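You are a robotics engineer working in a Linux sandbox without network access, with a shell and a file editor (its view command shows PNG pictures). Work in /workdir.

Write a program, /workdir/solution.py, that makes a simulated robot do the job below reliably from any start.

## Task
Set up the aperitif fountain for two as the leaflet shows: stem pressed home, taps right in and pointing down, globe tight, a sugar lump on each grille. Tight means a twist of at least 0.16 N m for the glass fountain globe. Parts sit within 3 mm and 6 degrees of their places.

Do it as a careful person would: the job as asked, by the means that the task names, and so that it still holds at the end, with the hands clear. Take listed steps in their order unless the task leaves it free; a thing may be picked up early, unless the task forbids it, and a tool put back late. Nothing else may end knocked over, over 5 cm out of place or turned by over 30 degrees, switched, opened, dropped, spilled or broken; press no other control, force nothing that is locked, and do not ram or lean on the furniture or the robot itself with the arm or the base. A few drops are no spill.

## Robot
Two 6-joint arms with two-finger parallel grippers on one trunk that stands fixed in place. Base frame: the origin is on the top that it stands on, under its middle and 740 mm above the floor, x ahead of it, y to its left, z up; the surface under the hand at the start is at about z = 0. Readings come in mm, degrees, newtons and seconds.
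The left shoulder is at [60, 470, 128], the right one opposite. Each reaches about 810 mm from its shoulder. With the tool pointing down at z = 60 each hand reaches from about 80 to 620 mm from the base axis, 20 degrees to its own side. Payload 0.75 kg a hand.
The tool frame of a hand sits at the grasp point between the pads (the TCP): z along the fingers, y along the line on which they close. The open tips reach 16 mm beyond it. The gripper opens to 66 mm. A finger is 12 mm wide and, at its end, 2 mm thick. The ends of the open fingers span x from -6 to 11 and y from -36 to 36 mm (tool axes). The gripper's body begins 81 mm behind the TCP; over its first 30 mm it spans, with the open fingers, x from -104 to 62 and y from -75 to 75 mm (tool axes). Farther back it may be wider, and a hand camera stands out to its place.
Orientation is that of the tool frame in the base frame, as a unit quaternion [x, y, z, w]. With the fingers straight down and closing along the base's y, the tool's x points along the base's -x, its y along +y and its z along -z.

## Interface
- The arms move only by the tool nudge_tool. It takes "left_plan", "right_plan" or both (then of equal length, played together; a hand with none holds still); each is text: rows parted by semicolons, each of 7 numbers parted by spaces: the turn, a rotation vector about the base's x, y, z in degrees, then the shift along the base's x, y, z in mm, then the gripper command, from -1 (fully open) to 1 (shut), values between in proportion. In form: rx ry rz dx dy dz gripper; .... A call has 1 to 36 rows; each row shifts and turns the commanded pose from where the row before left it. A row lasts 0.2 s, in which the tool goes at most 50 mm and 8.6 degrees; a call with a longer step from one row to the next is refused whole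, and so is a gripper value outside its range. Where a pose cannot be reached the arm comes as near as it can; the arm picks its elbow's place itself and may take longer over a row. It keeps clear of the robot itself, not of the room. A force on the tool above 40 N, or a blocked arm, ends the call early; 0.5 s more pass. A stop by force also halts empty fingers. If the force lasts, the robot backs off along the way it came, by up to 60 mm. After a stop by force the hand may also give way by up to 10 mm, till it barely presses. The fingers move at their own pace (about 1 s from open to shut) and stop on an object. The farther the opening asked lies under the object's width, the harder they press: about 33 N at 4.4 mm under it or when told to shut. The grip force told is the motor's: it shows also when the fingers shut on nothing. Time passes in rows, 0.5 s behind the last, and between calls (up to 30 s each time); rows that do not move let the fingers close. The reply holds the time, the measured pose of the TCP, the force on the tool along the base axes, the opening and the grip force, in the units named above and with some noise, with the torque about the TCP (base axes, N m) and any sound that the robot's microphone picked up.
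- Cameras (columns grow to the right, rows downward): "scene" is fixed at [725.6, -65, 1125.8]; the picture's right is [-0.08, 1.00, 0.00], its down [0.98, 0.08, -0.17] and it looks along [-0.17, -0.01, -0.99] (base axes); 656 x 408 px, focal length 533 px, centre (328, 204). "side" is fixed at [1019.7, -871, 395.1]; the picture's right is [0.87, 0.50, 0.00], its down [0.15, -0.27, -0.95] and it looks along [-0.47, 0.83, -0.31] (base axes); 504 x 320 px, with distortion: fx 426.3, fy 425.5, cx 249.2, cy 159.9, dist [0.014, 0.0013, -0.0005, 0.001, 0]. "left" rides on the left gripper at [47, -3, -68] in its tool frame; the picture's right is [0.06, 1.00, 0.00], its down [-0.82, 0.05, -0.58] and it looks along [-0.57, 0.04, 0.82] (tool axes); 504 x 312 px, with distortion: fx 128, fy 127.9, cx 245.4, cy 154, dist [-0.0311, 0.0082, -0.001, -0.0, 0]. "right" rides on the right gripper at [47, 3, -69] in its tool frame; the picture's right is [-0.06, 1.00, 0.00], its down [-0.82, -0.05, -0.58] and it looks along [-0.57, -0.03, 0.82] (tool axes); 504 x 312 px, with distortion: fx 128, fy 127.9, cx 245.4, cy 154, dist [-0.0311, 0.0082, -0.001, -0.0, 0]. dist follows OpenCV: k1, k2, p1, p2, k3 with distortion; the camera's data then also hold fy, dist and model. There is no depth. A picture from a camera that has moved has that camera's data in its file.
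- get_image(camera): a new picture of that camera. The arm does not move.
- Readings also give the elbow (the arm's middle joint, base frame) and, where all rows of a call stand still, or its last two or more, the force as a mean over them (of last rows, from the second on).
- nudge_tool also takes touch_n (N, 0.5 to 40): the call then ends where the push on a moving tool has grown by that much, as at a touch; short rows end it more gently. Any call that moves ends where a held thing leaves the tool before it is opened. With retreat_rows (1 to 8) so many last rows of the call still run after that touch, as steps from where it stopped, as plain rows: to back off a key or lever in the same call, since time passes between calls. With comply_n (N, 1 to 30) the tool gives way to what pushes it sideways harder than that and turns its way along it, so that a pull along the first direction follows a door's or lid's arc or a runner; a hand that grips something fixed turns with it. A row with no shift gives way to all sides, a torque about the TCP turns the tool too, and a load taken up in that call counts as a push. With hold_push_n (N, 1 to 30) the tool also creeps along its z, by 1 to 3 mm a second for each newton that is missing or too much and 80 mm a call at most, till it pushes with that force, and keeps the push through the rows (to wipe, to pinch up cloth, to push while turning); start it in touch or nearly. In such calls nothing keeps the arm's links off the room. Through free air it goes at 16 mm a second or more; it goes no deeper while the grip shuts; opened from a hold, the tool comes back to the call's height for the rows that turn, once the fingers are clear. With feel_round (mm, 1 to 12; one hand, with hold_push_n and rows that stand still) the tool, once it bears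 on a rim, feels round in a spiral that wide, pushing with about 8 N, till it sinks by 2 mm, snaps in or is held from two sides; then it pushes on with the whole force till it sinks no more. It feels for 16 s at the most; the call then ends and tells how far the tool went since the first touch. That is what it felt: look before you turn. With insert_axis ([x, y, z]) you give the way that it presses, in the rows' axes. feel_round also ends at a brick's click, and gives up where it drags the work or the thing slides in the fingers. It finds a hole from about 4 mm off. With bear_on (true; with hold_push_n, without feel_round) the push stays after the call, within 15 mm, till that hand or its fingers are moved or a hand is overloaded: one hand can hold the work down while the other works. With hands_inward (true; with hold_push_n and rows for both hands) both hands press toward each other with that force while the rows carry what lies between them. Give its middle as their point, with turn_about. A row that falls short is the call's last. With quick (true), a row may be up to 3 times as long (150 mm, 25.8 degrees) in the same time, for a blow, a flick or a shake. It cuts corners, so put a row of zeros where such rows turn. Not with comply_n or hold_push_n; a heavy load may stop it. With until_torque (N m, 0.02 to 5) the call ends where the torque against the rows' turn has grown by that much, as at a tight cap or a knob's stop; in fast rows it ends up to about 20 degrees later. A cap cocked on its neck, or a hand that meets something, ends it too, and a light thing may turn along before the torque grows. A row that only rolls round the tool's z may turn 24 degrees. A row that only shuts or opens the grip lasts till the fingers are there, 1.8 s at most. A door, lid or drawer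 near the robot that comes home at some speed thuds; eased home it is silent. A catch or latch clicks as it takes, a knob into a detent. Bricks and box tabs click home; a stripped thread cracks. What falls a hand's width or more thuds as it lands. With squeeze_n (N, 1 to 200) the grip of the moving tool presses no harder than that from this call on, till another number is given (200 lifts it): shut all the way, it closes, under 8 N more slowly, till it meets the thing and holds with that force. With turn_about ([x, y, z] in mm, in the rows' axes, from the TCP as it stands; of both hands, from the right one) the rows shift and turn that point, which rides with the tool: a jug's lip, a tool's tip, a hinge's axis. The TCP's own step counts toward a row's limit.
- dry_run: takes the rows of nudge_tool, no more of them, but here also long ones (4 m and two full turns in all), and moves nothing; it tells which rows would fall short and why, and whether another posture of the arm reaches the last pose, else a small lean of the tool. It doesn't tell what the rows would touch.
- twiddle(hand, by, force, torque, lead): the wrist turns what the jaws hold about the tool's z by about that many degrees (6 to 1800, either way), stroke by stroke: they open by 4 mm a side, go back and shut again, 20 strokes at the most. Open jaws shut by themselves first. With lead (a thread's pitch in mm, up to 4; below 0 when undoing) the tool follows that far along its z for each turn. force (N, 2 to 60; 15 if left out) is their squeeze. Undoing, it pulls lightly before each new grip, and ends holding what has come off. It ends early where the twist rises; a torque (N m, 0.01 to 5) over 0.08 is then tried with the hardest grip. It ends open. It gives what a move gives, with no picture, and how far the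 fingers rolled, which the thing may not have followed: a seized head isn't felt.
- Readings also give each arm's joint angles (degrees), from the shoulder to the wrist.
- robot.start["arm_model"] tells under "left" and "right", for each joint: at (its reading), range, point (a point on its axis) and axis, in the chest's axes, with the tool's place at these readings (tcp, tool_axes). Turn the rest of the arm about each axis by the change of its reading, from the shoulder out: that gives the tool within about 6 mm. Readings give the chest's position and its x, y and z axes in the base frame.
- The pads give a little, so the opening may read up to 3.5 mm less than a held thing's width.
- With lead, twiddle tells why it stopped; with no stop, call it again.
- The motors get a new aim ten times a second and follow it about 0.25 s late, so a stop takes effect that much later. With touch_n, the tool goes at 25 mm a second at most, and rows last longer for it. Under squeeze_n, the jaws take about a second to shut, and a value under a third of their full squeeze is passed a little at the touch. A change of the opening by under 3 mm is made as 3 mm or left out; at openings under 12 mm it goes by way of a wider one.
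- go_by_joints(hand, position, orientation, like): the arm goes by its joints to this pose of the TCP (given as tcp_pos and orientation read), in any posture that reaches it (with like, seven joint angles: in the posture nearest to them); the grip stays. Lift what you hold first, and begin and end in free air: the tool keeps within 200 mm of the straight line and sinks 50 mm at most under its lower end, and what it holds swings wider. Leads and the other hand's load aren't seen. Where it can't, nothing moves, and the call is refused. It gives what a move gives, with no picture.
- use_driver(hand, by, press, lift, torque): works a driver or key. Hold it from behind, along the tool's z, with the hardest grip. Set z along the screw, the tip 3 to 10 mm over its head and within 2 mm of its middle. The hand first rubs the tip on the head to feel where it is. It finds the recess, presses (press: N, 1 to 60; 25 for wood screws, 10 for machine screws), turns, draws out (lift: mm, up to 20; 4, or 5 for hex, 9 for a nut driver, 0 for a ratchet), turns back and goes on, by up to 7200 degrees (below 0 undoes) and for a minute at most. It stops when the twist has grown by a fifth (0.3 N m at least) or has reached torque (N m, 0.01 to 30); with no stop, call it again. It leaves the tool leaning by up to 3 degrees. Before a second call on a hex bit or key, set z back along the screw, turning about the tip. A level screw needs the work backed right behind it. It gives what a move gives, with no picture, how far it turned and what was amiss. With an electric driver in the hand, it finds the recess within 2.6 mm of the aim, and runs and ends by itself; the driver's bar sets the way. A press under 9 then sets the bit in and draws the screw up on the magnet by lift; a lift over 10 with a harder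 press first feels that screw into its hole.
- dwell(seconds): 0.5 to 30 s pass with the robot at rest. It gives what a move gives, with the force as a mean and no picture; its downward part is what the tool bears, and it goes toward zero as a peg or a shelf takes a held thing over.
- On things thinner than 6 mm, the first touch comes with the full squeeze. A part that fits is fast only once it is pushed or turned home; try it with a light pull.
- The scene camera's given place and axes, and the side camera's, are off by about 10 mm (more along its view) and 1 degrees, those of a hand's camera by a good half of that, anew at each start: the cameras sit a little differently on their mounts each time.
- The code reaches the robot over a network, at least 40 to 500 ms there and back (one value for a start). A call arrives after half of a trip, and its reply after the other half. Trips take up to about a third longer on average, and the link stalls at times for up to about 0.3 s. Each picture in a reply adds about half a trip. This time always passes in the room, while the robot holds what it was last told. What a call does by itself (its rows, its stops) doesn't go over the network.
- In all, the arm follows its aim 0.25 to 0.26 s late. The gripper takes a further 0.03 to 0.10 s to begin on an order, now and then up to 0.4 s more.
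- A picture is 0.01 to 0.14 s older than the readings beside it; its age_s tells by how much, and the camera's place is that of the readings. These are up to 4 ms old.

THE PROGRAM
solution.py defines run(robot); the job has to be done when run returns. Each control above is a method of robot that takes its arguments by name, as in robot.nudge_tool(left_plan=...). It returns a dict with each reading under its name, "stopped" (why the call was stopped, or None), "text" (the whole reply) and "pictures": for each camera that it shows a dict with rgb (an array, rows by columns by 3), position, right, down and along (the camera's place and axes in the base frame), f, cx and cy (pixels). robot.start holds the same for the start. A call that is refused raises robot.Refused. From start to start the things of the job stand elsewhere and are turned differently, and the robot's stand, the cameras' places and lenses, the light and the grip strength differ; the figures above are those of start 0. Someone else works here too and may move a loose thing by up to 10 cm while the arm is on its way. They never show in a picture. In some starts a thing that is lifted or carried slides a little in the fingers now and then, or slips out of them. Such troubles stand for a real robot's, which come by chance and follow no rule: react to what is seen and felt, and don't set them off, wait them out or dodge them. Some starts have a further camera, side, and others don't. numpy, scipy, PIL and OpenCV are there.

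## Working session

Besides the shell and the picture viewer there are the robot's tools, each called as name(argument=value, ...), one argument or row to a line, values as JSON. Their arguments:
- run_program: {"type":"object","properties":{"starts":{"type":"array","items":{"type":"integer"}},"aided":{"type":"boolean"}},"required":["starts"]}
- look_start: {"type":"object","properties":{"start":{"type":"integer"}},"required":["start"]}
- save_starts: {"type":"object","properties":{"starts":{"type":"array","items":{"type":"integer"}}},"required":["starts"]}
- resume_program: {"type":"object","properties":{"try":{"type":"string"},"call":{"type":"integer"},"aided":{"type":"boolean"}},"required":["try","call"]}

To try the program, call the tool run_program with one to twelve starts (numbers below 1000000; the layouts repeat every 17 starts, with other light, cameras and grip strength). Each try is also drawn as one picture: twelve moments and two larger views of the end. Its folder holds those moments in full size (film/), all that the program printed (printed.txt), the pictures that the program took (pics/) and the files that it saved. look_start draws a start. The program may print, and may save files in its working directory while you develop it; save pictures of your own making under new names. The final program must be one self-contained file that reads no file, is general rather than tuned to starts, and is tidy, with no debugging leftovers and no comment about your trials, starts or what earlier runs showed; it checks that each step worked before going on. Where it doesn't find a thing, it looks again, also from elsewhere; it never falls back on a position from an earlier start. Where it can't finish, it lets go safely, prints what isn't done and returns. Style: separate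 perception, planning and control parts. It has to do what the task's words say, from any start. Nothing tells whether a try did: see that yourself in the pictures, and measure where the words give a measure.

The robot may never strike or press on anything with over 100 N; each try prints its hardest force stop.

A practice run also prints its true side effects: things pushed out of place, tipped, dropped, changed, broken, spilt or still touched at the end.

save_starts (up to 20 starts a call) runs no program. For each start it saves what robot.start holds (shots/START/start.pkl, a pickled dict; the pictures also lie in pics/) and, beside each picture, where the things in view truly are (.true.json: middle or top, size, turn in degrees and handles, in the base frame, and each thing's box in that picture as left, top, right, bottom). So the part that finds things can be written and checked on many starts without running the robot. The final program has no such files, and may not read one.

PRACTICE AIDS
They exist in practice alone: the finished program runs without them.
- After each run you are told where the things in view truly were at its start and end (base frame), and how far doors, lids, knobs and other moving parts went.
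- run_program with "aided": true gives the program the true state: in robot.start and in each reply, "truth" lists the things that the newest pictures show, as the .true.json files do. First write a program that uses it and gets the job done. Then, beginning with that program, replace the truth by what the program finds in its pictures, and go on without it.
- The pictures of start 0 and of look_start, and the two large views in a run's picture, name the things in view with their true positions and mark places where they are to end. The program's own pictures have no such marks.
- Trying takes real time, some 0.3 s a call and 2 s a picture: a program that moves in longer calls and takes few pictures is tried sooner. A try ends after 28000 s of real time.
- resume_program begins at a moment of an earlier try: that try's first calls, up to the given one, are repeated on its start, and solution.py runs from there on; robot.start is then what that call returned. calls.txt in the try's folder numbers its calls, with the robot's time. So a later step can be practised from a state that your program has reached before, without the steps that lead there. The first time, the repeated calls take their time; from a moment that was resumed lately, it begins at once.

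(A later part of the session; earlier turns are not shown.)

```bash
cd /workdir; ls -la . src runs v | head -120
```

```text
.:
total 92
drwxr-xr-x  8 agent agent 4096 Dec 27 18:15 .
drwxr-xr-x 22 root  root  4096 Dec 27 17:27 ..
-rw-r--r--  1 agent agent 4388 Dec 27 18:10 ba.py
-rw-r--r--  1 agent agent 1166 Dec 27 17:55 crop.py
-rw-r--r--  1 agent agent 1260 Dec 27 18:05 dev.py
-rw-r--r--  1 agent agent 1686 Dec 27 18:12 fit1.py
-rw-r--r--  1 agent agent  507 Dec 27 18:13 fit2.py
-rw-r--r--  1 agent agent 1867 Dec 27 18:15 fit3.py
-rw-r--r--  1 agent agent 3713 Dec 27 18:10 fit_finger.py
-rw-r--r--  1 agent agent 3816 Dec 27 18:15 parts_dev.py
drwxr-xr-x  2 agent agent 4096 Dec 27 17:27 pics
drwxr-xr-x  9 agent agent 4096 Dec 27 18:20 runs
drwxr-xr-x 19 agent agent 4096 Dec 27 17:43 shots
-rw-r--r--  1 agent agent 9304 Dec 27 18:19 solution.py
drwxr-xr-x  2 agent agent 4096 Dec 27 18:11 src
drwxr-xr-x  3 agent agent 4096 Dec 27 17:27 start0
-rw-r--r--  1 agent agent 1027 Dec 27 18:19 t1.py
-rw-r--r--  1 agent agent  656 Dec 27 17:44 tools_show.py
drwxr-xr-x  2 agent agent 4096 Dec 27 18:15 v

runs:
total 36
drwxr-xr-x 9 agent agent 4096 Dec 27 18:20 .
drwxr-xr-x 8 agent agent 4096 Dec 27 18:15 ..
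drwxr-xr-x 4 agent agent 4096 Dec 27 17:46 002_start0
drwxr-xr-x 4 agent agent 4096 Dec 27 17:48 003_start16
drwxr-xr-x 4 agent agent 4096 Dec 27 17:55 004_start3
drwxr-xr-x 4 agent agent 4096 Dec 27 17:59 005_start16
drwxr-xr-x 4 agent agent 4096 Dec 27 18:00 006_start16
drwxr-xr-x 4 agent agent 4096 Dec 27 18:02 007_start0
drwxr-xr-x 4 agent agent 4096 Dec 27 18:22 008_start2

src:
total 44
drwxr-xr-x 2 agent agent 4096 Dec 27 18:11 .
drwxr-xr-x 8 agent agent 4096 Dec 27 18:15 ..
-rw-r--r-- 1 agent agent 3992 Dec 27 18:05 01_geometry.py
-rw-r--r-- 1 agent agent 3446 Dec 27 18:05 02_arm.py
-rw-r--r-- 1 agent agent 7020 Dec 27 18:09 03_shape.py
-rw-r--r-- 1 agent agent 1209 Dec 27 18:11 04_parts.py
-rw-r--r-- 1 agent agent 7715 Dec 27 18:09 05_picture.py
-rw-r--r-- 1 agent agent 7561 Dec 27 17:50 kin0.py

v:
total 8368
drwxr-xr-x 2 agent agent    4096 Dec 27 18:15 .
drwxr-xr-x 8 agent agent    4096 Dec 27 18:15 ..
-rw-r--r-- 1 agent agent  756673 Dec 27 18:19 a.jpg
-rw-r--r-- 1 agent agent  678203 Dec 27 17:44 all0.jpg
-rw-r--r-- 1 agent agent  659027 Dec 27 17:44 all1.jpg
-rw-r--r-- 1 agent agent  439287 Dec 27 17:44 all2.jpg
-rw-r--r-- 1 agent agent  315875 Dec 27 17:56 b.jpg
-rw-r--r-- 1 agent agent    1404 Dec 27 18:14 fit2.pkl
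-rw-r--r-- 1 agent agent    5511 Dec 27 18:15 fit3.pkl
-rw-r--r-- 1 agent agent  177621 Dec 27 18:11 globe.jpg
-rw-r--r-- 1 agent agent 1050028 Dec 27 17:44 s0_left.png
-rw-r--r-- 1 agent agent  939185 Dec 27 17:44 s0_right.png
-rw-r--r-- 1 agent agent 1953836 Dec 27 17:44 s0_scene.png
-rw-r--r-- 1 agent agent 1408518 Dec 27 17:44 s0_side.png
-rw-r--r-- 1 agent agent  145892 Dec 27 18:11 tap.jpg
```

```bash
cd /workdir; cat src/01_geometry.py src/02_arm.py
```

```text
"""Sets up the aperitif fountain in the order of its leaflet.

Stem, glasses, grilles, sugar lumps, taps, keys and globe are put on the plinth one after the
other. The file has four parts:

  models      the arms, the grippers and the parts, as geometry
  perception  finds the parts and keeps track of them and of the hands' true places
  planning    chooses grips, postures and paths that reach and that touch nothing
  control     moves the soft arms exactly, and does and checks the steps of the job

Lengths are in mm, angles in degrees unless a name says otherwise, poses are 4 x 4 matrices.
"""
import itertools

import cv2
import numpy as np
from scipy.spatial import ConvexHull
from scipy.spatial.transform import Rotation

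# ======================================================================================
# Models
# ======================================================================================

X, Y, Z = np.eye(3)
RAD = np.pi / 180


def unit(v):
    v = np.asarray(v, float)
    return v / np.maximum(np.linalg.norm(v, axis=-1, keepdims=True), 1e-12)


def norm(v):
    return np.linalg.norm(v, axis=-1)


def shift(v):
    """The pose, or poses, that shift by v."""
    v = np.asarray(v, float)
    pose = np.tile(np.eye(4), v.shape[:-1] + (1, 1))
    pose[..., :3, 3] = v
    return pose


def turn(axis, angle=1.0):
    """The pose, or poses, that turn about the origin by the rotation vector axis * angle."""
    vector = np.asarray(axis, float) * np.asarray(angle, float)[..., None]
    pose = shift(np.zeros_like(vector))
    matrices = Rotation.from_rotvec(vector.reshape(-1, 3), degrees=True).as_matrix()
    pose[..., :3, :3] = matrices.reshape(vector.shape + (3,))
    return pose


def turn_about(point, axis, angle=1.0):
    return shift(point) @ turn(axis, angle) @ shift(-np.asarray(point))


def frame(origin, z, x):
    """The pose at origin with that z axis, and its x axis as near to x as can be."""
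    z = unit(z)
    y = unit(np.cross(z, x))
    pose = shift(np.broadcast_to(origin, y.shape))
    pose[..., :3, 0], pose[..., :3, 1], pose[..., :3, 2] = np.cross(y, z), y, z
    return pose


def inverse(pose):
    return np.linalg.inv(pose)


def place(pose):
    return pose[..., :3, 3]


def apply(pose, points):
    """Points moved by a pose; with many poses, all points by each of them."""
    points = np.asarray(points, float)
    if points.ndim == 1:
        return pose[..., :3, :3] @ points + place(pose)
    return points @ np.swapaxes(pose[..., :3, :3], -1, -2) + place(pose)[..., None, :]


def rotation_vector(pose):
    matrices = pose[..., :3, :3]
    vectors = Rotation.from_matrix(matrices.reshape(-1, 3, 3)).as_rotvec(degrees=True)
    return vectors.reshape(matrices.shape[:-1])


def difference(a, b):
    """The shift and the turn, in outer axes, that lead from pose b to pose a."""
    return np.concatenate([place(a) - place(b), rotation_vector(a @ inverse(b))], -1)


def nudged(pose, step):
    """The pose shifted by step[:3] and turned about its own origin by step[3:], in outer axes."""
    step = np.asarray(step, float)
    moved = turn(step[..., 3:]) @ pose
    moved[..., :3, 3] = place(pose) + step[..., :3]
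    return moved


def distance(a, b):
    """How far two poses are apart, in mm and in degrees."""
    d = difference(a, b)
    return norm(d[..., :3]), norm(d[..., 3:])


def angle_between(a, b):
    return np.arccos(np.clip((unit(a) * unit(b)).sum(-1), -1, 1)) / RAD


def heading(v):
    return np.arctan2(v[..., 1], v[..., 0]) / RAD


def twists(pose):
    """The motions of space (as speed at the origin and spin) of the six steps of nudged."""
    return np.block([[np.eye(3), np.cross(place(pose), np.eye(3)).T * RAD],
                     [np.zeros((3, 3)), np.eye(3) * RAD]])


def carried(pose):
    """The matrix that takes motions of space from the axes of a pose to the outer axes."""
    r = pose[:3, :3]
    return np.block([[r, np.cross(place(pose), r.T).T], [np.zeros((3, 3)), r]])


class Arm:
    """The six joints of one arm: waist, shoulder, elbow, forearm roll, wrist pitch, wrist roll."""

    def __init__(self, start, hand):
        model = start["arm_model"][hand]
        used = [i for i, axis in enumerate(model["axis"]) if norm(axis) > 0]
        points = np.array(model["point"])[used] + start["chest position"]
        tcp = np.add(model["tcp"], start["chest position"])
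        self.hand = hand
        self.sense = np.sign(model["axis"][0][2])
        self.limits = np.array(model["range"])[used]
        self.shoulder = points[1]
        self.upper, self.fore = norm(points[2] - points[1]), norm(points[4] - points[2])
        self.tool = norm(tcp - points[4])
        self.bend = angle_between(points[2] - points[1], Z) - model["at"][used[1]]

    def links(self, q):
        """The poses of the six links, each on its joint's axis, and of the TCP."""
        q = np.moveaxis(np.asarray(q, float), -1, 0)
        waist = shift(self.shoulder) @ turn(Z, self.sense * q[0])
        upper = waist @ turn(Y, q[1] + self.bend)
        elbow = upper @ shift(Z * self.upper) @ turn(Y, q[2] - self.bend)
        fore = elbow @ shift(Z * self.fore) @ turn(Z, self.sense * q[3])
        wrist = fore @ turn(Y, q[4])
        hand = wrist @ turn(Z, self.sense * q[5])
        return waist, upper, elbow, fore, wrist, hand, hand @ shift(Z * self.tool)

    def tcp(self, q):
        return self.links(q)[-1]

    def joint_twists(self, q):
        """The motion of space for one degree of each joint, as columns."""
        axes = (self.sense * Z, Y, Y, self.sense * Z, Y, self.sense * Z)
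        spins = np.array([link[:3, :3] @ axis for link, axis in zip(self.links(q), axes)])
        origins = np.array([place(link) for link in self.links(q)[:6]])
        return np.hstack([np.cross(origins, spins), spins]).T * RAD

    def solve(self, poses):
        """Both postures (wrist bent down, wrist bent up) for each pose; NaN where there is none."""
        wrist = place(poses) - poses[..., :3, 2] * self.tool - self.shoulder
        span = norm(wrist)
        reached = span < self.upper + self.fore
        slope = angle_between(wrist, Z)

        def corner(near, far):
            return np.arccos(np.clip((near ** 2 + span ** 2 - far ** 2) / (2 * near * span), -1, 1)) / RAD

        waist = heading(wrist)
        shoulder = slope - corner(self.upper, self.fore) - self.bend
        forearm = slope + corner(self.fore, self.upper)
        m = np.swapaxes(turn(Z, waist) @ turn(Y, forearm), -1, -2) @ poses
        postures = []
        for side in (1, -1):
            pitch = side * np.arccos(np.clip(m[..., 2, 2], -1, 1)) / RAD
            roll = np.arctan2(side * m[..., 1, 2], side * m[..., 0, 2]) / RAD
            spin = np.arctan2(side * m[..., 2, 1], -side * m[..., 2, 0]) / RAD
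            q = np.stack([self.sense * waist, shoulder, forearm - shoulder,
                          self.sense * roll, pitch, self.sense * spin], -1)
            inside = reached & np.all((q > self.limits[:, 0]) & (q < self.limits[:, 1]), -1)
            postures.append(np.where(inside[..., None], q, np.nan))
        return np.stack(postures)

    def nearest(self, poses, like):
        """For each pose the posture that is nearest to like."""
        both = self.solve(poses)
        apart = np.nan_to_num(np.abs(both - like).sum(-1), nan=np.inf)
        return np.where((apart[0] <= apart[1])[..., None], both[0], both[1])
```

```bash
cd /workdir; cat src/03_shape.py src/04_parts.py src/05_picture.py
```

```text
def along(a, b, step):
    """Points spread evenly between a and b, without the ends."""
    count = sample_count(norm(np.subtract(b, a)), step)
    return np.add(a, np.outer((np.arange(count) + 0.5) / count, np.subtract(b, a)))


def sample_count(length, step):
    return max(1, int(round(length / step)))


def rectangle(length, width):
    return np.array([[1, 1], [-1, 1], [-1, -1], [1, -1]]) * [length / 2, width / 2]


def circle(radius, count):
    angles = (np.arange(count) + 0.5) * 2 * np.pi / count
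    return radius * np.stack([np.cos(angles), np.sin(angles), np.zeros(count)], 1)


class Shape:
    """A rigid body as sharp edges and turned surfaces (to see it) and convex solids (to touch it)."""

    SIDES = 12

    def __init__(self, step, shade=0):
        self.step = step
        self.shade = shade                  # -1: darker than what lies behind it, 1: brighter
        self.rims = np.zeros((0, 4, 3))     # point, tangent and the normals of both faces
        self.limbs = np.zeros((0, 3, 3))    # centre, axis and (radius, normal outward, normal along)
        self.planes = np.zeros((0, self.SIDES + 2, 4))
        self.opaque = np.zeros(0, bool)
        self.corners = []

    def edge(self, a, b, normal_a, normal_b, at=np.eye(4)):
        rows = [[p, unit(np.subtract(b, a)), unit(normal_a), unit(normal_b)] for p in along(a, b, self.step)]
        return self._add_rims(np.array(rows), at)

    def solid(self, corners, at=np.eye(4), opaque=True):
        """Adds the convex hull of some corners."""
        corners = apply(at, corners)
        planes = ConvexHull(corners).equations
        planes = planes[np.unique(planes.round(3), axis=0, return_index=True)[1]]
        width = max(len(planes), self.planes.shape[1])
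        self.planes = np.concatenate([self.planes[:, np.arange(width) % self.planes.shape[1]],
                                      planes[None, np.arange(width) % len(planes)]])
        self.opaque = np.append(self.opaque, opaque)
        self.corners.append(corners)
        return self

    def prism(self, outline, low, high, at=np.eye(4)):
        """Adds an upright prism over a convex outline that runs anticlockwise."""
        ring = np.column_stack([outline, np.zeros(len(outline))])
        following = np.roll(ring, -1, 0)
        walls = unit(np.cross(following - ring, Z))
        for a, b, wall, before in zip(ring, following, walls, np.roll(walls, 1, 0)):
            self.edge(a + low * Z, b + low * Z, wall, -Z, at).edge(a + high * Z, b + high * Z, wall, Z, at)
            if angle_between(wall, before) > 40:
                self.edge(a + low * Z, a + high * Z, wall, before, at)
        return self.solid(np.vstack([ring + low * Z, ring + high * Z]), at)

    def box(self, length, width, low, high, at=np.eye(4)):
        return self.prism(rectangle(length, width), low, high, at)

    def mouth(self, outline, at):
        """Adds the rim of a hole in a face; at is the hole's middle with z out of the face."""
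        ring = np.column_stack([np.asarray(outline)[:, :2], np.zeros(len(outline))])
        for a, b in zip(ring, np.roll(ring, -1, 0)):
            self.edge(a, b, Z, Z, at)
        return self

    def turned(self, profile, at=np.eye(4), opaque=True):
        """Adds a body of revolution about z; the profile of (radius, z) runs up its outside."""
        profile = np.array(profile, float)
        runs = np.diff(profile, axis=0)
        normals = unit(np.stack([runs[:, 1], -runs[:, 0]], 1))
        for (radius, z), a, b in zip(profile[1:], normals, normals[1:]):
            if a @ b < np.cos(32 * RAD):
                out = circle(1, max(10, sample_count(2 * np.pi * radius, self.step)))
                faces = [out * n[0] + Z * n[1] for n in (a, b)]
                self._add_rims(np.stack([out * radius + Z * z, np.cross(Z, out), *faces], 1), at)
        for a, b, normal in zip(profile, profile[1:], normals):
            if normal[0] > 0.01:
                rows = [[apply(at, Z * z), at[:3, 2], [radius, *normal]] for radius, z in along(a, b, self.step)]
                self.limbs = np.concatenate([self.limbs, rows])
                self.solid(np.vstack([circle(r, self.SIDES) + Z * z for r, z in (a, b)]), at, opaque)
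        return self

    def _add_rims(self, rows, at):
        rows = rows @ at[:3, :3].T
        rows[:, 0] += place(at)
        self.rims = np.concatenate([self.rims, rows])
        return self

    def finish(self):
        corners = np.vstack(self.corners)
        self.middle = (corners.min(0) + corners.max(0)) / 2
        self.radius = norm(corners - self.middle).max()
        self.hull = corners[ConvexHull(corners).vertices]
        return self

    def clearance(self, points):
        """How far points in the shape's own axes lie outside it; never too much."""
        flat = points.reshape(-1, 3)
        heights = flat @ self.planes[..., :3].reshape(-1, 3).T + self.planes[..., 3].ravel()
        return heights.reshape(len(flat), *self.planes.shape[:2]).max(2).min(1).reshape(points.shape[:-1])

    def hides(self, eye, points, slack=0.35):
        """Which points, in the shape's own axes, it hides from the eye."""
        planes = self.planes[self.opaque]
        if not len(planes) or not len(points):
            return np.zeros(len(points), bool)
        start = planes[..., :3] @ eye + planes[..., 3] + slack
        rate = ((points - eye) @ planes[..., :3].reshape(-1, 3).T).reshape(-1, *start.shape)
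        crossing = -start / np.where(np.abs(rate) < 1e-9, 1e-9, rate)
        enter = np.where(rate <= -1e-9, crossing, 0).max(2)
        leave = np.where(rate > -1e-9, crossing, 1).min(2)
        return (enter < leave).any(1)

    def outline(self, eye):
        """The edges seen from an eye in the shape's own axes: points, tangents, outward directions.

        The outward direction is zero for an edge that is not on the contour.
        """
        point, tangent, face_a, face_b = np.moveaxis(self.rims, 1, 0)
        view = unit(eye - point)
        facing = np.stack([(face_a * view).sum(1), (face_b * view).sum(1)])
        outward = np.where(facing.min(0)[:, None] < 0.05, face_a + face_b, 0)
        rows = [np.stack([point, tangent, outward], 1)[facing.max(0) > 0.05]]
        centre, axis, (radius, across, lengthwise) = self.limbs[:, 0], self.limbs[:, 1], self.limbs[:, 2].T[..., None]
        height = ((eye - centre) * axis).sum(1, keepdims=True)
        radial = eye - centre - axis * height
        cosine = (radius - lengthwise * height / across) / np.maximum(norm(radial), 1e-6)[:, None]
        sine = np.sqrt(np.maximum(1 - cosine ** 2, 0))
        for side in (1, -1):
            out = unit(radial) * cosine + np.cross(axis, unit(radial)) * side * sine
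            limb = [centre + out * radius, axis * across - out * lengthwise, out * across + axis * lengthwise]
            rows.append(np.stack(limb, 1)[np.abs(cosine[:, 0]) < 0.97])
        rows = np.concatenate(rows)
        return np.moveaxis(rows[~self.hides(eye, rows[:, 0])], 1, 0)


def finger_shape(side):
    """One finger, with the origin on the tool's axis moved out by half of the opening."""
    def p(x, y, z):
        return np.array([x, side * y, z])

    shape, inner = Shape(1.0, shade=-1), -side * Y
    shape.edge(p(-2.4, 0, 16), p(-27.8, 7, -55), inner, -X)
    shape.edge(p(7.4, 2.1, 16), p(18.4, 25.7, -38), X, Z - inner)
    shape.edge(p(-2.4, 0, 16), p(7.4, 0, 16), inner, Z)
    shape.edge(p(-19.5, 7.7, -65), p(-19.5, 7.7, -78), inner, -X)
    shape.edge(p(0.7, 1.9, -3.3), p(-18.3, 7.3, -55.4), inner, inner)
    shape.edge(p(15.9, 7.3, -55.4), p(-18.3, 7.3, -55.4), inner, inner)
    spokes = np.array([[np.cos(a), 0, np.sin(a)] for a in np.linspace(-60, 20, 12) * RAD])
    bulge = p(16.1, 26.7, -49) + 10.27 * spokes
    for a, b, spoke in zip(bulge, bulge[1:], spokes):
        shape.edge(a, b, spoke, -inner)
    blade = [p(-2.4, 0, 16), p(7.4, 0, 16), p(-2.4, 2.1, 16), p(7.4, 2.1, 16),
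             p(17.5, 5.4, -38), p(18.4, 25.7, -38), p(-27.8, 7, -55), p(-24, 26.7, -55), p(16, 7, -55)]
    root = [p(x, y, z) for y in (7.7, 26.7) for x, z in ((22, -41), (26.4, -49), (20, -81), (-19.5, -81), (-19.5, -50))]
    return shape.solid(blade).solid(root).finish()
# ======================================================================================
# Perception
# ======================================================================================

class Picture:
    """One picture with its lens, and the edges in it."""

    ORIENTATIONS = 8

    def __init__(self, camera, data):
        self.camera = camera
        self.rgb = np.asarray(data["rgb"], np.float32)
        self.size = np.array(self.rgb.shape[1::-1])
        self.focal = np.array([data["f"], data.get("fy", data["f"])])
        self.centre = np.array([data["cx"], data["cy"]]) - 0.5
        self.lens = np.asarray(data.get("dist", np.zeros(5)), float)
        self.pose = frame(data["position"], data["along"], data["right"])
        self.smooth = cv2.GaussianBlur(self.rgb, (0, 0), 0.6)
        self._responses = {}

    def pixels(self, points):
        """Where points given in the camera's axes appear; far outside for those behind it."""
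        depth = np.maximum(points[..., 2], 1e-3)
        x, y = np.clip(points[..., 0] / depth, -4, 4), np.clip(points[..., 1] / depth, -4, 4)
        k1, k2, p1, p2, _ = self.lens
        r2 = x * x + y * y
        bent = 1 + r2 * (k1 + k2 * r2)
        u = x * bent + 2 * p1 * x * y + p2 * (r2 + 2 * x * x)
        v = y * bent + 2 * p2 * x * y + p1 * (r2 + 2 * y * y)
        return np.stack([u, v], -1) * self.focal + self.centre

    def project(self, points):
        return self.pixels(apply(inverse(self.pose), points))

    def rays(self, pixels):
        """The directions, in outer axes, in which pixels look."""
        pixels = np.asarray(pixels, float)
        flat = (pixels - self.centre) / self.focal
        ones = np.ones(flat.shape[:-1] + (1,))
        for _ in range(6):
            flat = flat + 0.9 * (pixels - self.pixels(np.concatenate([flat, ones], -1))) / self.focal
        return unit(np.concatenate([flat, ones], -1)) @ self.pose[:3, :3].T

    def on_plane(self, pixels, z):
        rays = self.rays(pixels)
        return place(self.pose) + rays * ((z - self.pose[2, 3]) / np.minimum(rays[..., 2:], -1e-3))

    def inside(self, pixels, margin=3):
        return np.all((pixels > margin) & (pixels < self.size - 1 - margin), -1)

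    def sample(self, image, pixels):
        """An image's values at pixels of any shape."""
        flat = pixels.reshape(-1, 2).astype(np.float32)
        grid = np.resize(flat, (len(flat) // 512 + 1, 512, 2))
        values = cv2.remap(image, grid, None, cv2.INTER_LINEAR, borderMode=cv2.BORDER_REPLICATE)
        return values.reshape(-1, *image.shape[2:])[:len(flat)].reshape(pixels.shape[:-1] + image.shape[2:])

    def edges_across(self, pixels, normals, shades, reach, count=4):
        """The strongest edges across each pixel: their offsets along its normal, and their strengths.

        Where shade is 1 only edges count that get darker along the normal, where -1 brighter.
        """
        steps = np.arange(-reach - 1, reach + 1.01, 0.5)
        sideways = np.stack([-normals[:, 1], normals[:, 0]], 1)
        line = pixels[:, None] + steps[:, None] * normals[:, None]
        before, middle, after = (self.sample(self.smooth, line + s * sideways[:, None]) for s in (-1, 0, 1))
        profile = (before + middle + after) / 3
        change = profile[:, 2:] - profile[:, :-2]
        slope = np.where(change.sum(2) * shades[:, None] > 0, 0, norm(change))
        askew = norm(after - before)[:, 1:-1] / 2
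        left, peak, right = slope[:, :-2], slope[:, 1:-1], slope[:, 2:]
        strength = np.where((peak >= left) & (peak > right), peak - 1.2 * askew[:, 1:-1], 0)
        offsets = steps[2:-2] + 0.25 * (right - left) / np.maximum(2 * peak - left - right, 1e-3)
        best = np.argsort(-strength, 1)[:, :count]
        return np.take_along_axis(offsets, best, 1), np.maximum(np.take_along_axis(strength, best, 1), 0)

    def response(self, spread):
        """For each orientation and pixel, how sure it is that such an edge lies within spread of it."""
        if spread not in self._responses:
            if spread == 0:
                dx, dy = (cv2.Sobel(self.smooth, cv2.CV_32F, *order, scale=0.125) for order in ((1, 0), (0, 1)))
                angles = np.arange(self.ORIENTATIONS) * np.pi / self.ORIENTATIONS
                slopes = np.stack([norm(dx * np.cos(a) + dy * np.sin(a)) for a in angles]).astype(np.float32)
                clear = np.maximum(slopes - 1.5 * np.roll(slopes, self.ORIENTATIONS // 2, 0) - 1.5, 0)
                maps = clear / (clear + 6)
            else:
                disc = cv2.getStructuringElement(cv2.MORPH_ELLIPSE, (2 * spread + 1,) * 2)
                maps = np.stack([cv2.GaussianBlur(cv2.dilate(m, disc), (0, 0), 0.6 * spread) for m in self.response(0)])
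            maps[:, [0, -1]] = maps[:, :, [0, -1]] = maps.mean()
            self._responses[spread] = maps
        return self._responses[spread]

    def respond(self, pixels, normals, spread):
        """The response at pixels to edges with those normals."""
        bins = np.round(heading(normals) / 180 * self.ORIENTATIONS).astype(int) % self.ORIENTATIONS
        u, v = np.moveaxis(np.clip(pixels + 0.5, 0, self.size - 1).astype(int), -1, 0)
        return self.response(spread)[bins, v, u]


class Edges:
    """The edges that a body should show in a picture, and those found near them."""

    def __init__(self, picture, shape, pose, blockers=(), spacing=2.0):
        eye = place(picture.pose)
        self.picture = picture
        local, tangents, outward = shape.outline(apply(inverse(pose), eye))
        points, tangents, outward = apply(pose, local), tangents @ pose[:3, :3].T, outward @ pose[:3, :3].T
        tangents *= np.where((np.cross(points - eye, tangents) * outward).sum(1) < 0, -1, 1)[:, None]
        pixels = picture.project(points)
        runs = (picture.project(points + 0.1 * tangents) - pixels) / 0.1
        lengths = norm(runs) * shape.step
        keep = picture.inside(pixels) & (np.cumsum(np.minimum(lengths / spacing, 1)) % 1 < lengths / spacing)
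        for other, at in blockers:
            middle = apply(at, other.middle) - eye
            rays = points - eye
            nearest = rays * np.clip(rays @ middle / (rays * rays).sum(1), 0, 1)[:, None]
            test = keep & (norm(nearest - middle) < other.radius)
            keep[test] = ~other.hides(apply(inverse(at), eye), apply(inverse(at), points[test]), slack=0.1)
        self.local, self.pixels, self.contours = local[keep], pixels[keep], outward[keep].any(1)
        self.normals = unit(runs[keep] @ [[0, 1], [-1, 0]])
        self.shades = shape.shade * self.contours
        self.count = keep.sum()

    def search(self, reach):
        self.offsets, self.strengths = self.picture.edges_across(self.pixels, self.normals, self.shades, reach)
        return self

    def measure(self, pose, width):
        """Residuals in pixels, their weights, and their change with the body's motion (as rows)."""
        points = apply(pose, self.local)
        probes = self.picture.project(np.vstack([points + 0.05 * d for d in (0 * X, X, Y, Z)]))
        across = ((probes.reshape(4, -1, 2) - self.pixels) * self.normals).sum(2)
        pull = (across[1:] - across[0]).T / 0.05
        misses = self.offsets - across[0][:, None]
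        trust = self.strengths ** 2 / (self.strengths ** 2 + 36)
        merit = trust * np.sqrt(self.strengths) * np.exp(-0.5 * (misses / width) ** 2)
        rows, best = np.arange(self.count), merit.argmax(1)
        residuals = misses[rows, best]
        weights = trust[rows, best] / (1 + (residuals / width) ** 2) ** 2 * np.where(self.contours, 1, 0.6)
        return residuals, weights, np.hstack([pull, np.cross(points, pull)])
```

```bash
cd /workdir; cat dev.py ba.py parts_dev.py
```

```text
import glob,pickle,sys,time,json,os
for _f in sorted(glob.glob('/workdir/src/[0-9][0-9]_*.py')): exec(compile(open(_f).read(),_f,'exec'))
np.set_printoptions(precision=2,suppress=True,linewidth=200)
def load(p): return pickle.load(open(p,'rb'))
def start_of(s): return load(f'/workdir/shots/{s}/start.pkl')
def sheet(tiles,cols,fn='/workdir/v/a.jpg'):
    tiles=list(tiles)
    while len(tiles)%cols: tiles.append(tiles[0]*0)
    cv2.imwrite(fn,np.vstack([np.hstack(tiles[i:i+cols]) for i in range(0,len(tiles),cols)]),[1,88])
def zoom(P,uv,half,size,marks=(),gamma=0.85,label=''):
    size=np.broadcast_to(size,2); k=size[0]/(2*half); M=np.array([[k,0,size[0]/2-uv[0]*k],[0,k,size[1]/2-uv[1]*k]])
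    im=cv2.warpAffine(P.rgb[...,::-1],M,tuple(int(s) for s in size),flags=cv2.INTER_CUBIC)
    im=np.ascontiguousarray((255*(np.clip(im,0,255)/255.)**gamma).astype(np.uint8))
    for pts,col in marks:
        for p in np.asarray(pts).reshape(-1,2)@M[:,:2].T+M[:,2]:
            if np.all(np.abs(p)<5000): cv2.circle(im,(int(p[0]*16),int(p[1]*16)),18,col,-1,cv2.LINE_AA,4)
    cv2.putText(im,str(label),(4,16),0,0.5,(0,0,255),1)
    return im
def tcp_read(r,h):
    T=shift(r[h+'_tcp_pos']); T[:3,:3]=Rotation.from_quat(r[h+'_orientation']).as_matrix(); return T
exec(open('/workdir/dev.py').read())
from scipy.spatial import cKDTree
_counts={}; _cur=[None,0]
def sample_count(length,step):
    if _cur[0] is None: return max(1,int(round(length/step)))
    k=(_cur[0],_cur[1]); _cur[1]+=1
    return _counts.setdefault(k,max(1,int(round(length/step))))
def built(fn,par,tag):
    _cur[:]=[tag,0]; s=fn(par); _cur[0]=None; return s
def cem(score,sig,rounds=((6,600),(4,500),(2,400),(1,300)),rng=np.random.default_rng(0)):
    mu=np.zeros(len(sig)); C=np.diag(np.square(sig))
    for spread,n in rounds:
        for k in range(2):
            S=rng.multivariate_normal(mu,C,n); S[0]=mu; v=score(S,spread); e=S[np.argsort(-v)[:n//15]]
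            mu=e.mean(0); C=np.cov(e.T)*1.3+np.diag(np.square(sig))*2e-4
    return mu,score(mu[None],1)[0]
def cam_search(P,bodies,sig,blockers=()):
    E=[(Edges(P,s,T,blockers,4),T) for s,T in bodies]
    pts=np.vstack([apply(T,e.local) for e,T in E]); nn=np.vstack([e.normals for e,T in E])
    def score(S,spread): return P.respond(P.pixels(apply(inverse(nudged(P.pose,S)),pts)),nn,spread).mean(1)
    mu,v=cem(score,sig); P.pose=nudged(P.pose,mu); return v
def adjust(cams,items,poses,builders,pars,free,rounds=((5,2.5),(3,1.5),(2,0.8),(2,0.6)),campri=None,posepri=None,verbose=True):
    """cams: list of lists of pictures sharing one pose; items: (cam idx, picture, kind, pose key or fixed pose, blockers)"""
    names=[(k,n) for k in free for n in free[k]]; keys=list(poses)
    nc=len(cams)*6; no=nc+6*len(keys); N=no+len(names)
    cam0=[c[0].pose.copy() for c in cams]; pose0={k:v.copy() for k,v in poses.items()}; par0={k:dict(v) for k,v in pars.items()}
    for reach,width in rounds:
        _counts.clear(); shapes={k:built(builders[k],pars[k],k) for k in builders}
        pert={(k,n):built(builders[k],{**pars[k],n:pars[k][n]+0.05},k) for k,n in names}
        data=[]
        for ci,P,kind,key,bl in items:
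            T=poses[key] if isinstance(key,str) else key
            b=[(shapes[s] if isinstance(s,str) else s,poses[t] if isinstance(t,str) else t) for s,t in bl]
            e=Edges(P,shapes[kind],T,b)
            if e.count<3: continue
            e.search(reach); eye=apply(inverse(T),place(P.pose)); D={}
            for j,(k,n) in enumerate(names):
                if k==kind:
                    o=pert[k,n].outline(eye)[0]; d,i=cKDTree(o).query(e.local); D[j]=np.where(d[:,None]<0.25,(o[i]-e.local)/0.05,0)
            data.append((ci,e,key,D,kind))
        for it in range(3):
            H=np.zeros((N,N)); g=np.zeros(N); st={}
            for ci,e,key,D,kind in data:
                T=poses[key] if isinstance(key,str) else key
                r,w,W=e.measure(T,width); idx=list(range(6*ci,6*ci+6)); J=[-W@twists(e.picture.pose)]
                if isinstance(key,str): k=keys.index(key); idx+=list(range(nc+6*k,nc+6*k+6)); J.append(W@twists(T))
                for j,d in D.items(): idx.append(no+j); J.append(((d@T[:3,:3].T)*W[:,:3]).sum(1)[:,None])
                J=np.hstack(J); w=w/0.25; H[np.ix_(idx,idx)]+=J.T@(J*w[:,None]); g[idx]+=J.T@(w*r)
                a=st.setdefault(kind,[0,0,0]); a[0]+=(w*r*r).sum(); a[1]+=w.sum(); a[2]+=len(w)*4
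            for i,c in enumerate(cams):
                s=np.array(campri if campri is not None else [10,10,10,4,4,4.]); sl=slice(6*i,6*i+6); H[sl,sl]+=np.diag(1/s**2); g[sl]-=difference(c[0].pose,cam0[i])/s**2
            for i,k in enumerate(keys):
                s=np.array((posepri or {}).get(k,[3,3,3,3,3,3.])); sl=slice(nc+6*i,nc+6*i+6); H[sl,sl]+=np.diag(1/s**2); g[sl]-=difference(poses[k],pose0[k])/s**2
            for j,(k,n) in enumerate(names): H[no+j,no+j]+=1/9; g[no+j]-=(pars[k][n]-par0[k][n])/9
            C=np.linalg.inv(H); x=C@g
            for i,c in enumerate(cams):
                T=nudged(c[0].pose,x[6*i:6*i+6])
                for P in c: P.pose=T
            for i,k in enumerate(keys): poses[k]=nudged(poses[k],x[nc+6*i:nc+6*i+6])
            for j,(k,n) in enumerate(names): pars[k][n]+=x[no+j]
            for ci,e,key,D,kind in data:
                for j,d in D.items(): e.local=e.local+d*x[no+j]
        if verbose: print({k:"%.2f %.2f"%(np.sqrt(a[0]/a[1]),a[1]/a[2]) for k,a in st.items()})
    if verbose:
        for k in free: print(k,{n:'%.2f~%.2f'%(pars[k][n],np.sqrt(C[no+names.index((k,n)),no+names.index((k,n))])) for n in free[k]})
    return {k:builders[k](pars[k]) for k in builders}
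exec(open('/workdir/ba.py').read())
def rounded(l,w,r,n=7):
    out=[]
    R=np.broadcast_to(r,2)
    for k,(sx,sy) in enumerate(((1,1),(-1,1),(-1,-1),(1,-1))):
        r=R[int(sx<0)]
        for a in np.radians(90*k+np.linspace(0,90,n)): out.append([sx*(l/2-r)+r*np.cos(a),sy*(w/2-r)+r*np.sin(a)])
    return np.array(out)
PAR={}; B={}
PAR['plinth']=dict(l=250,w=120,r=45,r2=29,t=19.5,sl=33.8,sw=27.4,sh=38,hl=21,hw=15,d=70,ro=28.1,rb=28.8,ri=25.1,rh=24.4)
def plinth(p):
    S=Shape(2.0).prism(rounded(p['l'],p['w'],(p['r'],p['r2'])),0,p['t']).box(p['sl'],p['sw'],p['t'],p['sh']).mouth(rectangle(p['hl'],p['hw']),shift(Z*p['sh']))
    for s in(1,-1):
        S.turned([(0,p['t']),(p['rb'],p['t']),(p['ro'],p['rh']),(0,p['rh'])],shift(X*s*p['d'])).mouth(circle(p['ri'],40),shift([s*p['d'],0,p['rh']]))
    return S.finish()
B['plinth']=plinth
PAR['board']=dict(l=290,w=270,t=8)
B['board']=lambda p:Shape(4.0).box(p['l'],p['w'],0,p['t']).finish()
PAR['stem']=dict(tl=20,tw=14,th=18,cr=17,ch=23,c2=11,c2h=29,n=8.5,nh=36,b=12,bh=60,w=7.5,wh=100,u=8,uh=115,v=11,h0=132,h1=156,hl=44,hw=24,s=12.5,sr=5,top=167)
def stem(p):
    S=Shape(1.5).box(p['tl'],p['tw'],0,p['th'])
    S.turned([(0,p['th']),(p['cr'],p['th']),(p['cr'],p['ch']),(p['c2'],p['c2h']),(p['n'],p['nh']),(p['b'],p['bh']),(p['w'],p['wh']),(p['u'],p['uh']),(p['v'],p['h0'])])
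    S.box(p['hl'],p['hw'],p['h0'],p['h1']).turned([(p['sr'],p['h1']),(p['sr'],p['top']),(0,p['top'])])
    for s in(1,-1): S.mouth(rectangle(p['s'],p['s']),frame([s*p['hl']/2,0,(p['h0']+p['h1'])/2],s*X,Z))
    return S.finish()
B['stem']=stem
PAR['grille']=dict(r=29,h=16,ri=27.5)
B['grille']=lambda p:Shape(1.5).turned([(0,0),(p['r'],0),(p['r'],p['h']),(0,p['h'])]).finish()
PAR['lump']=dict(l=27,w=18,h=12)
B['lump']=lambda p:Shape(1.5).box(p['l'],p['w'],0,p['h']).finish()
PAR['key']=dict(p0=3.8,p1=4.8,ph=15,cr=8,ch=17.5,hr=6,hh=29,wl=28,ww=4,w0=21,w1=30)
def key(p):
    S=Shape(1.0).turned([(0,0),(p['p0'],0),(p['p1'],p['ph']),(p['cr'],p['ph']),(p['cr'],p['ch']),(p['hr'],p['ch']),(p['hr'],p['hh']),(0,p['hh'])])
    return S.box(p['wl'],p['ww'],p['w0'],p['w1']).finish()
B['key']=key
PAR['tap']=dict(tl=20,tw=12,cr=9,cl=3,pr=5.5,d=46,br=10,b0=-10,b1=11,nr=4,n0=-22,kr=5)
def tap(p):
    A=frame(np.zeros(3),X,Y)
    S=Shape(1.0).box(p['tw'],p['tw'],-p['tl'],0,A).turned([(0,0),(p['cr'],0),(p['cr'],p['cl']),(p['pr'],p['cl']),(p['pr'],p['d']-p['br']+1)],A)
    S.turned([(0,p['n0']),(p['nr'],p['n0']),(p['nr'],p['b0']),(p['br'],p['b0']),(p['br'],p['b1']),(0,p['b1'])],shift(X*p['d'])).mouth(circle(p['kr'],16),shift([p['d'],0,p['b1']]))
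    return S.finish()
B['tap']=tap
FING=[finger_shape(1),finger_shape(-1)]
def finger_poses(gap,T=np.eye(4)): return [(FING[0],T@shift(Y*gap/2)),(FING[1],T@shift(-Y*gap/2))]
def mount_of(P,gap):
    """P.pose in the tool frame"""
    dark=1/(1+np.exp((P.rgb.max(2)-85)/10)); g=P.pose.copy()
    for k in range(2):
        E=[(Edges(P,s,T,(),5),T) for s,T in finger_poses(gap)]
        pts=np.vstack([apply(T,e.local[e.contours]) for e,T in E]); nn=np.vstack([e.normals[e.contours] for e,T in E])
        def score(St,spread):
            uv=P.pixels(apply(inverse(nudged(P.pose,St)),pts)); im=cv2.GaussianBlur(dark,(0,0),spread)
            return (P.sample(im,uv-nn*spread*1.2)-P.sample(im,uv+nn*spread*1.2)).mean(1)
        mu,v=cem(score,[5,5,5,.3,.3,.3] if k==0 else [2,2,2,.3,.3,.3],((8,400),(5,300),(3,300),(2,200))[k*2:]); P.pose=nudged(P.pose,mu)
    P.pose[:3,:3]=g[:3,:3]
    adjust([[P]],[(0,P,k,T,[]) for k,(s,T) in zip('ab',finger_poses(gap))],{},{'a':lambda p:FING[0],'b':lambda p:FING[1]},{'a':{},'b':{}},{},campri=[8,8,8,.5,.5,.5],verbose=False)
    return P.pose
def things_of(e): return e['truth'] if isinstance(e['truth'],list) else e['truth']['things']
def qof(r,h): return np.delete(np.array(r[h+'_joint angles']),2)
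```

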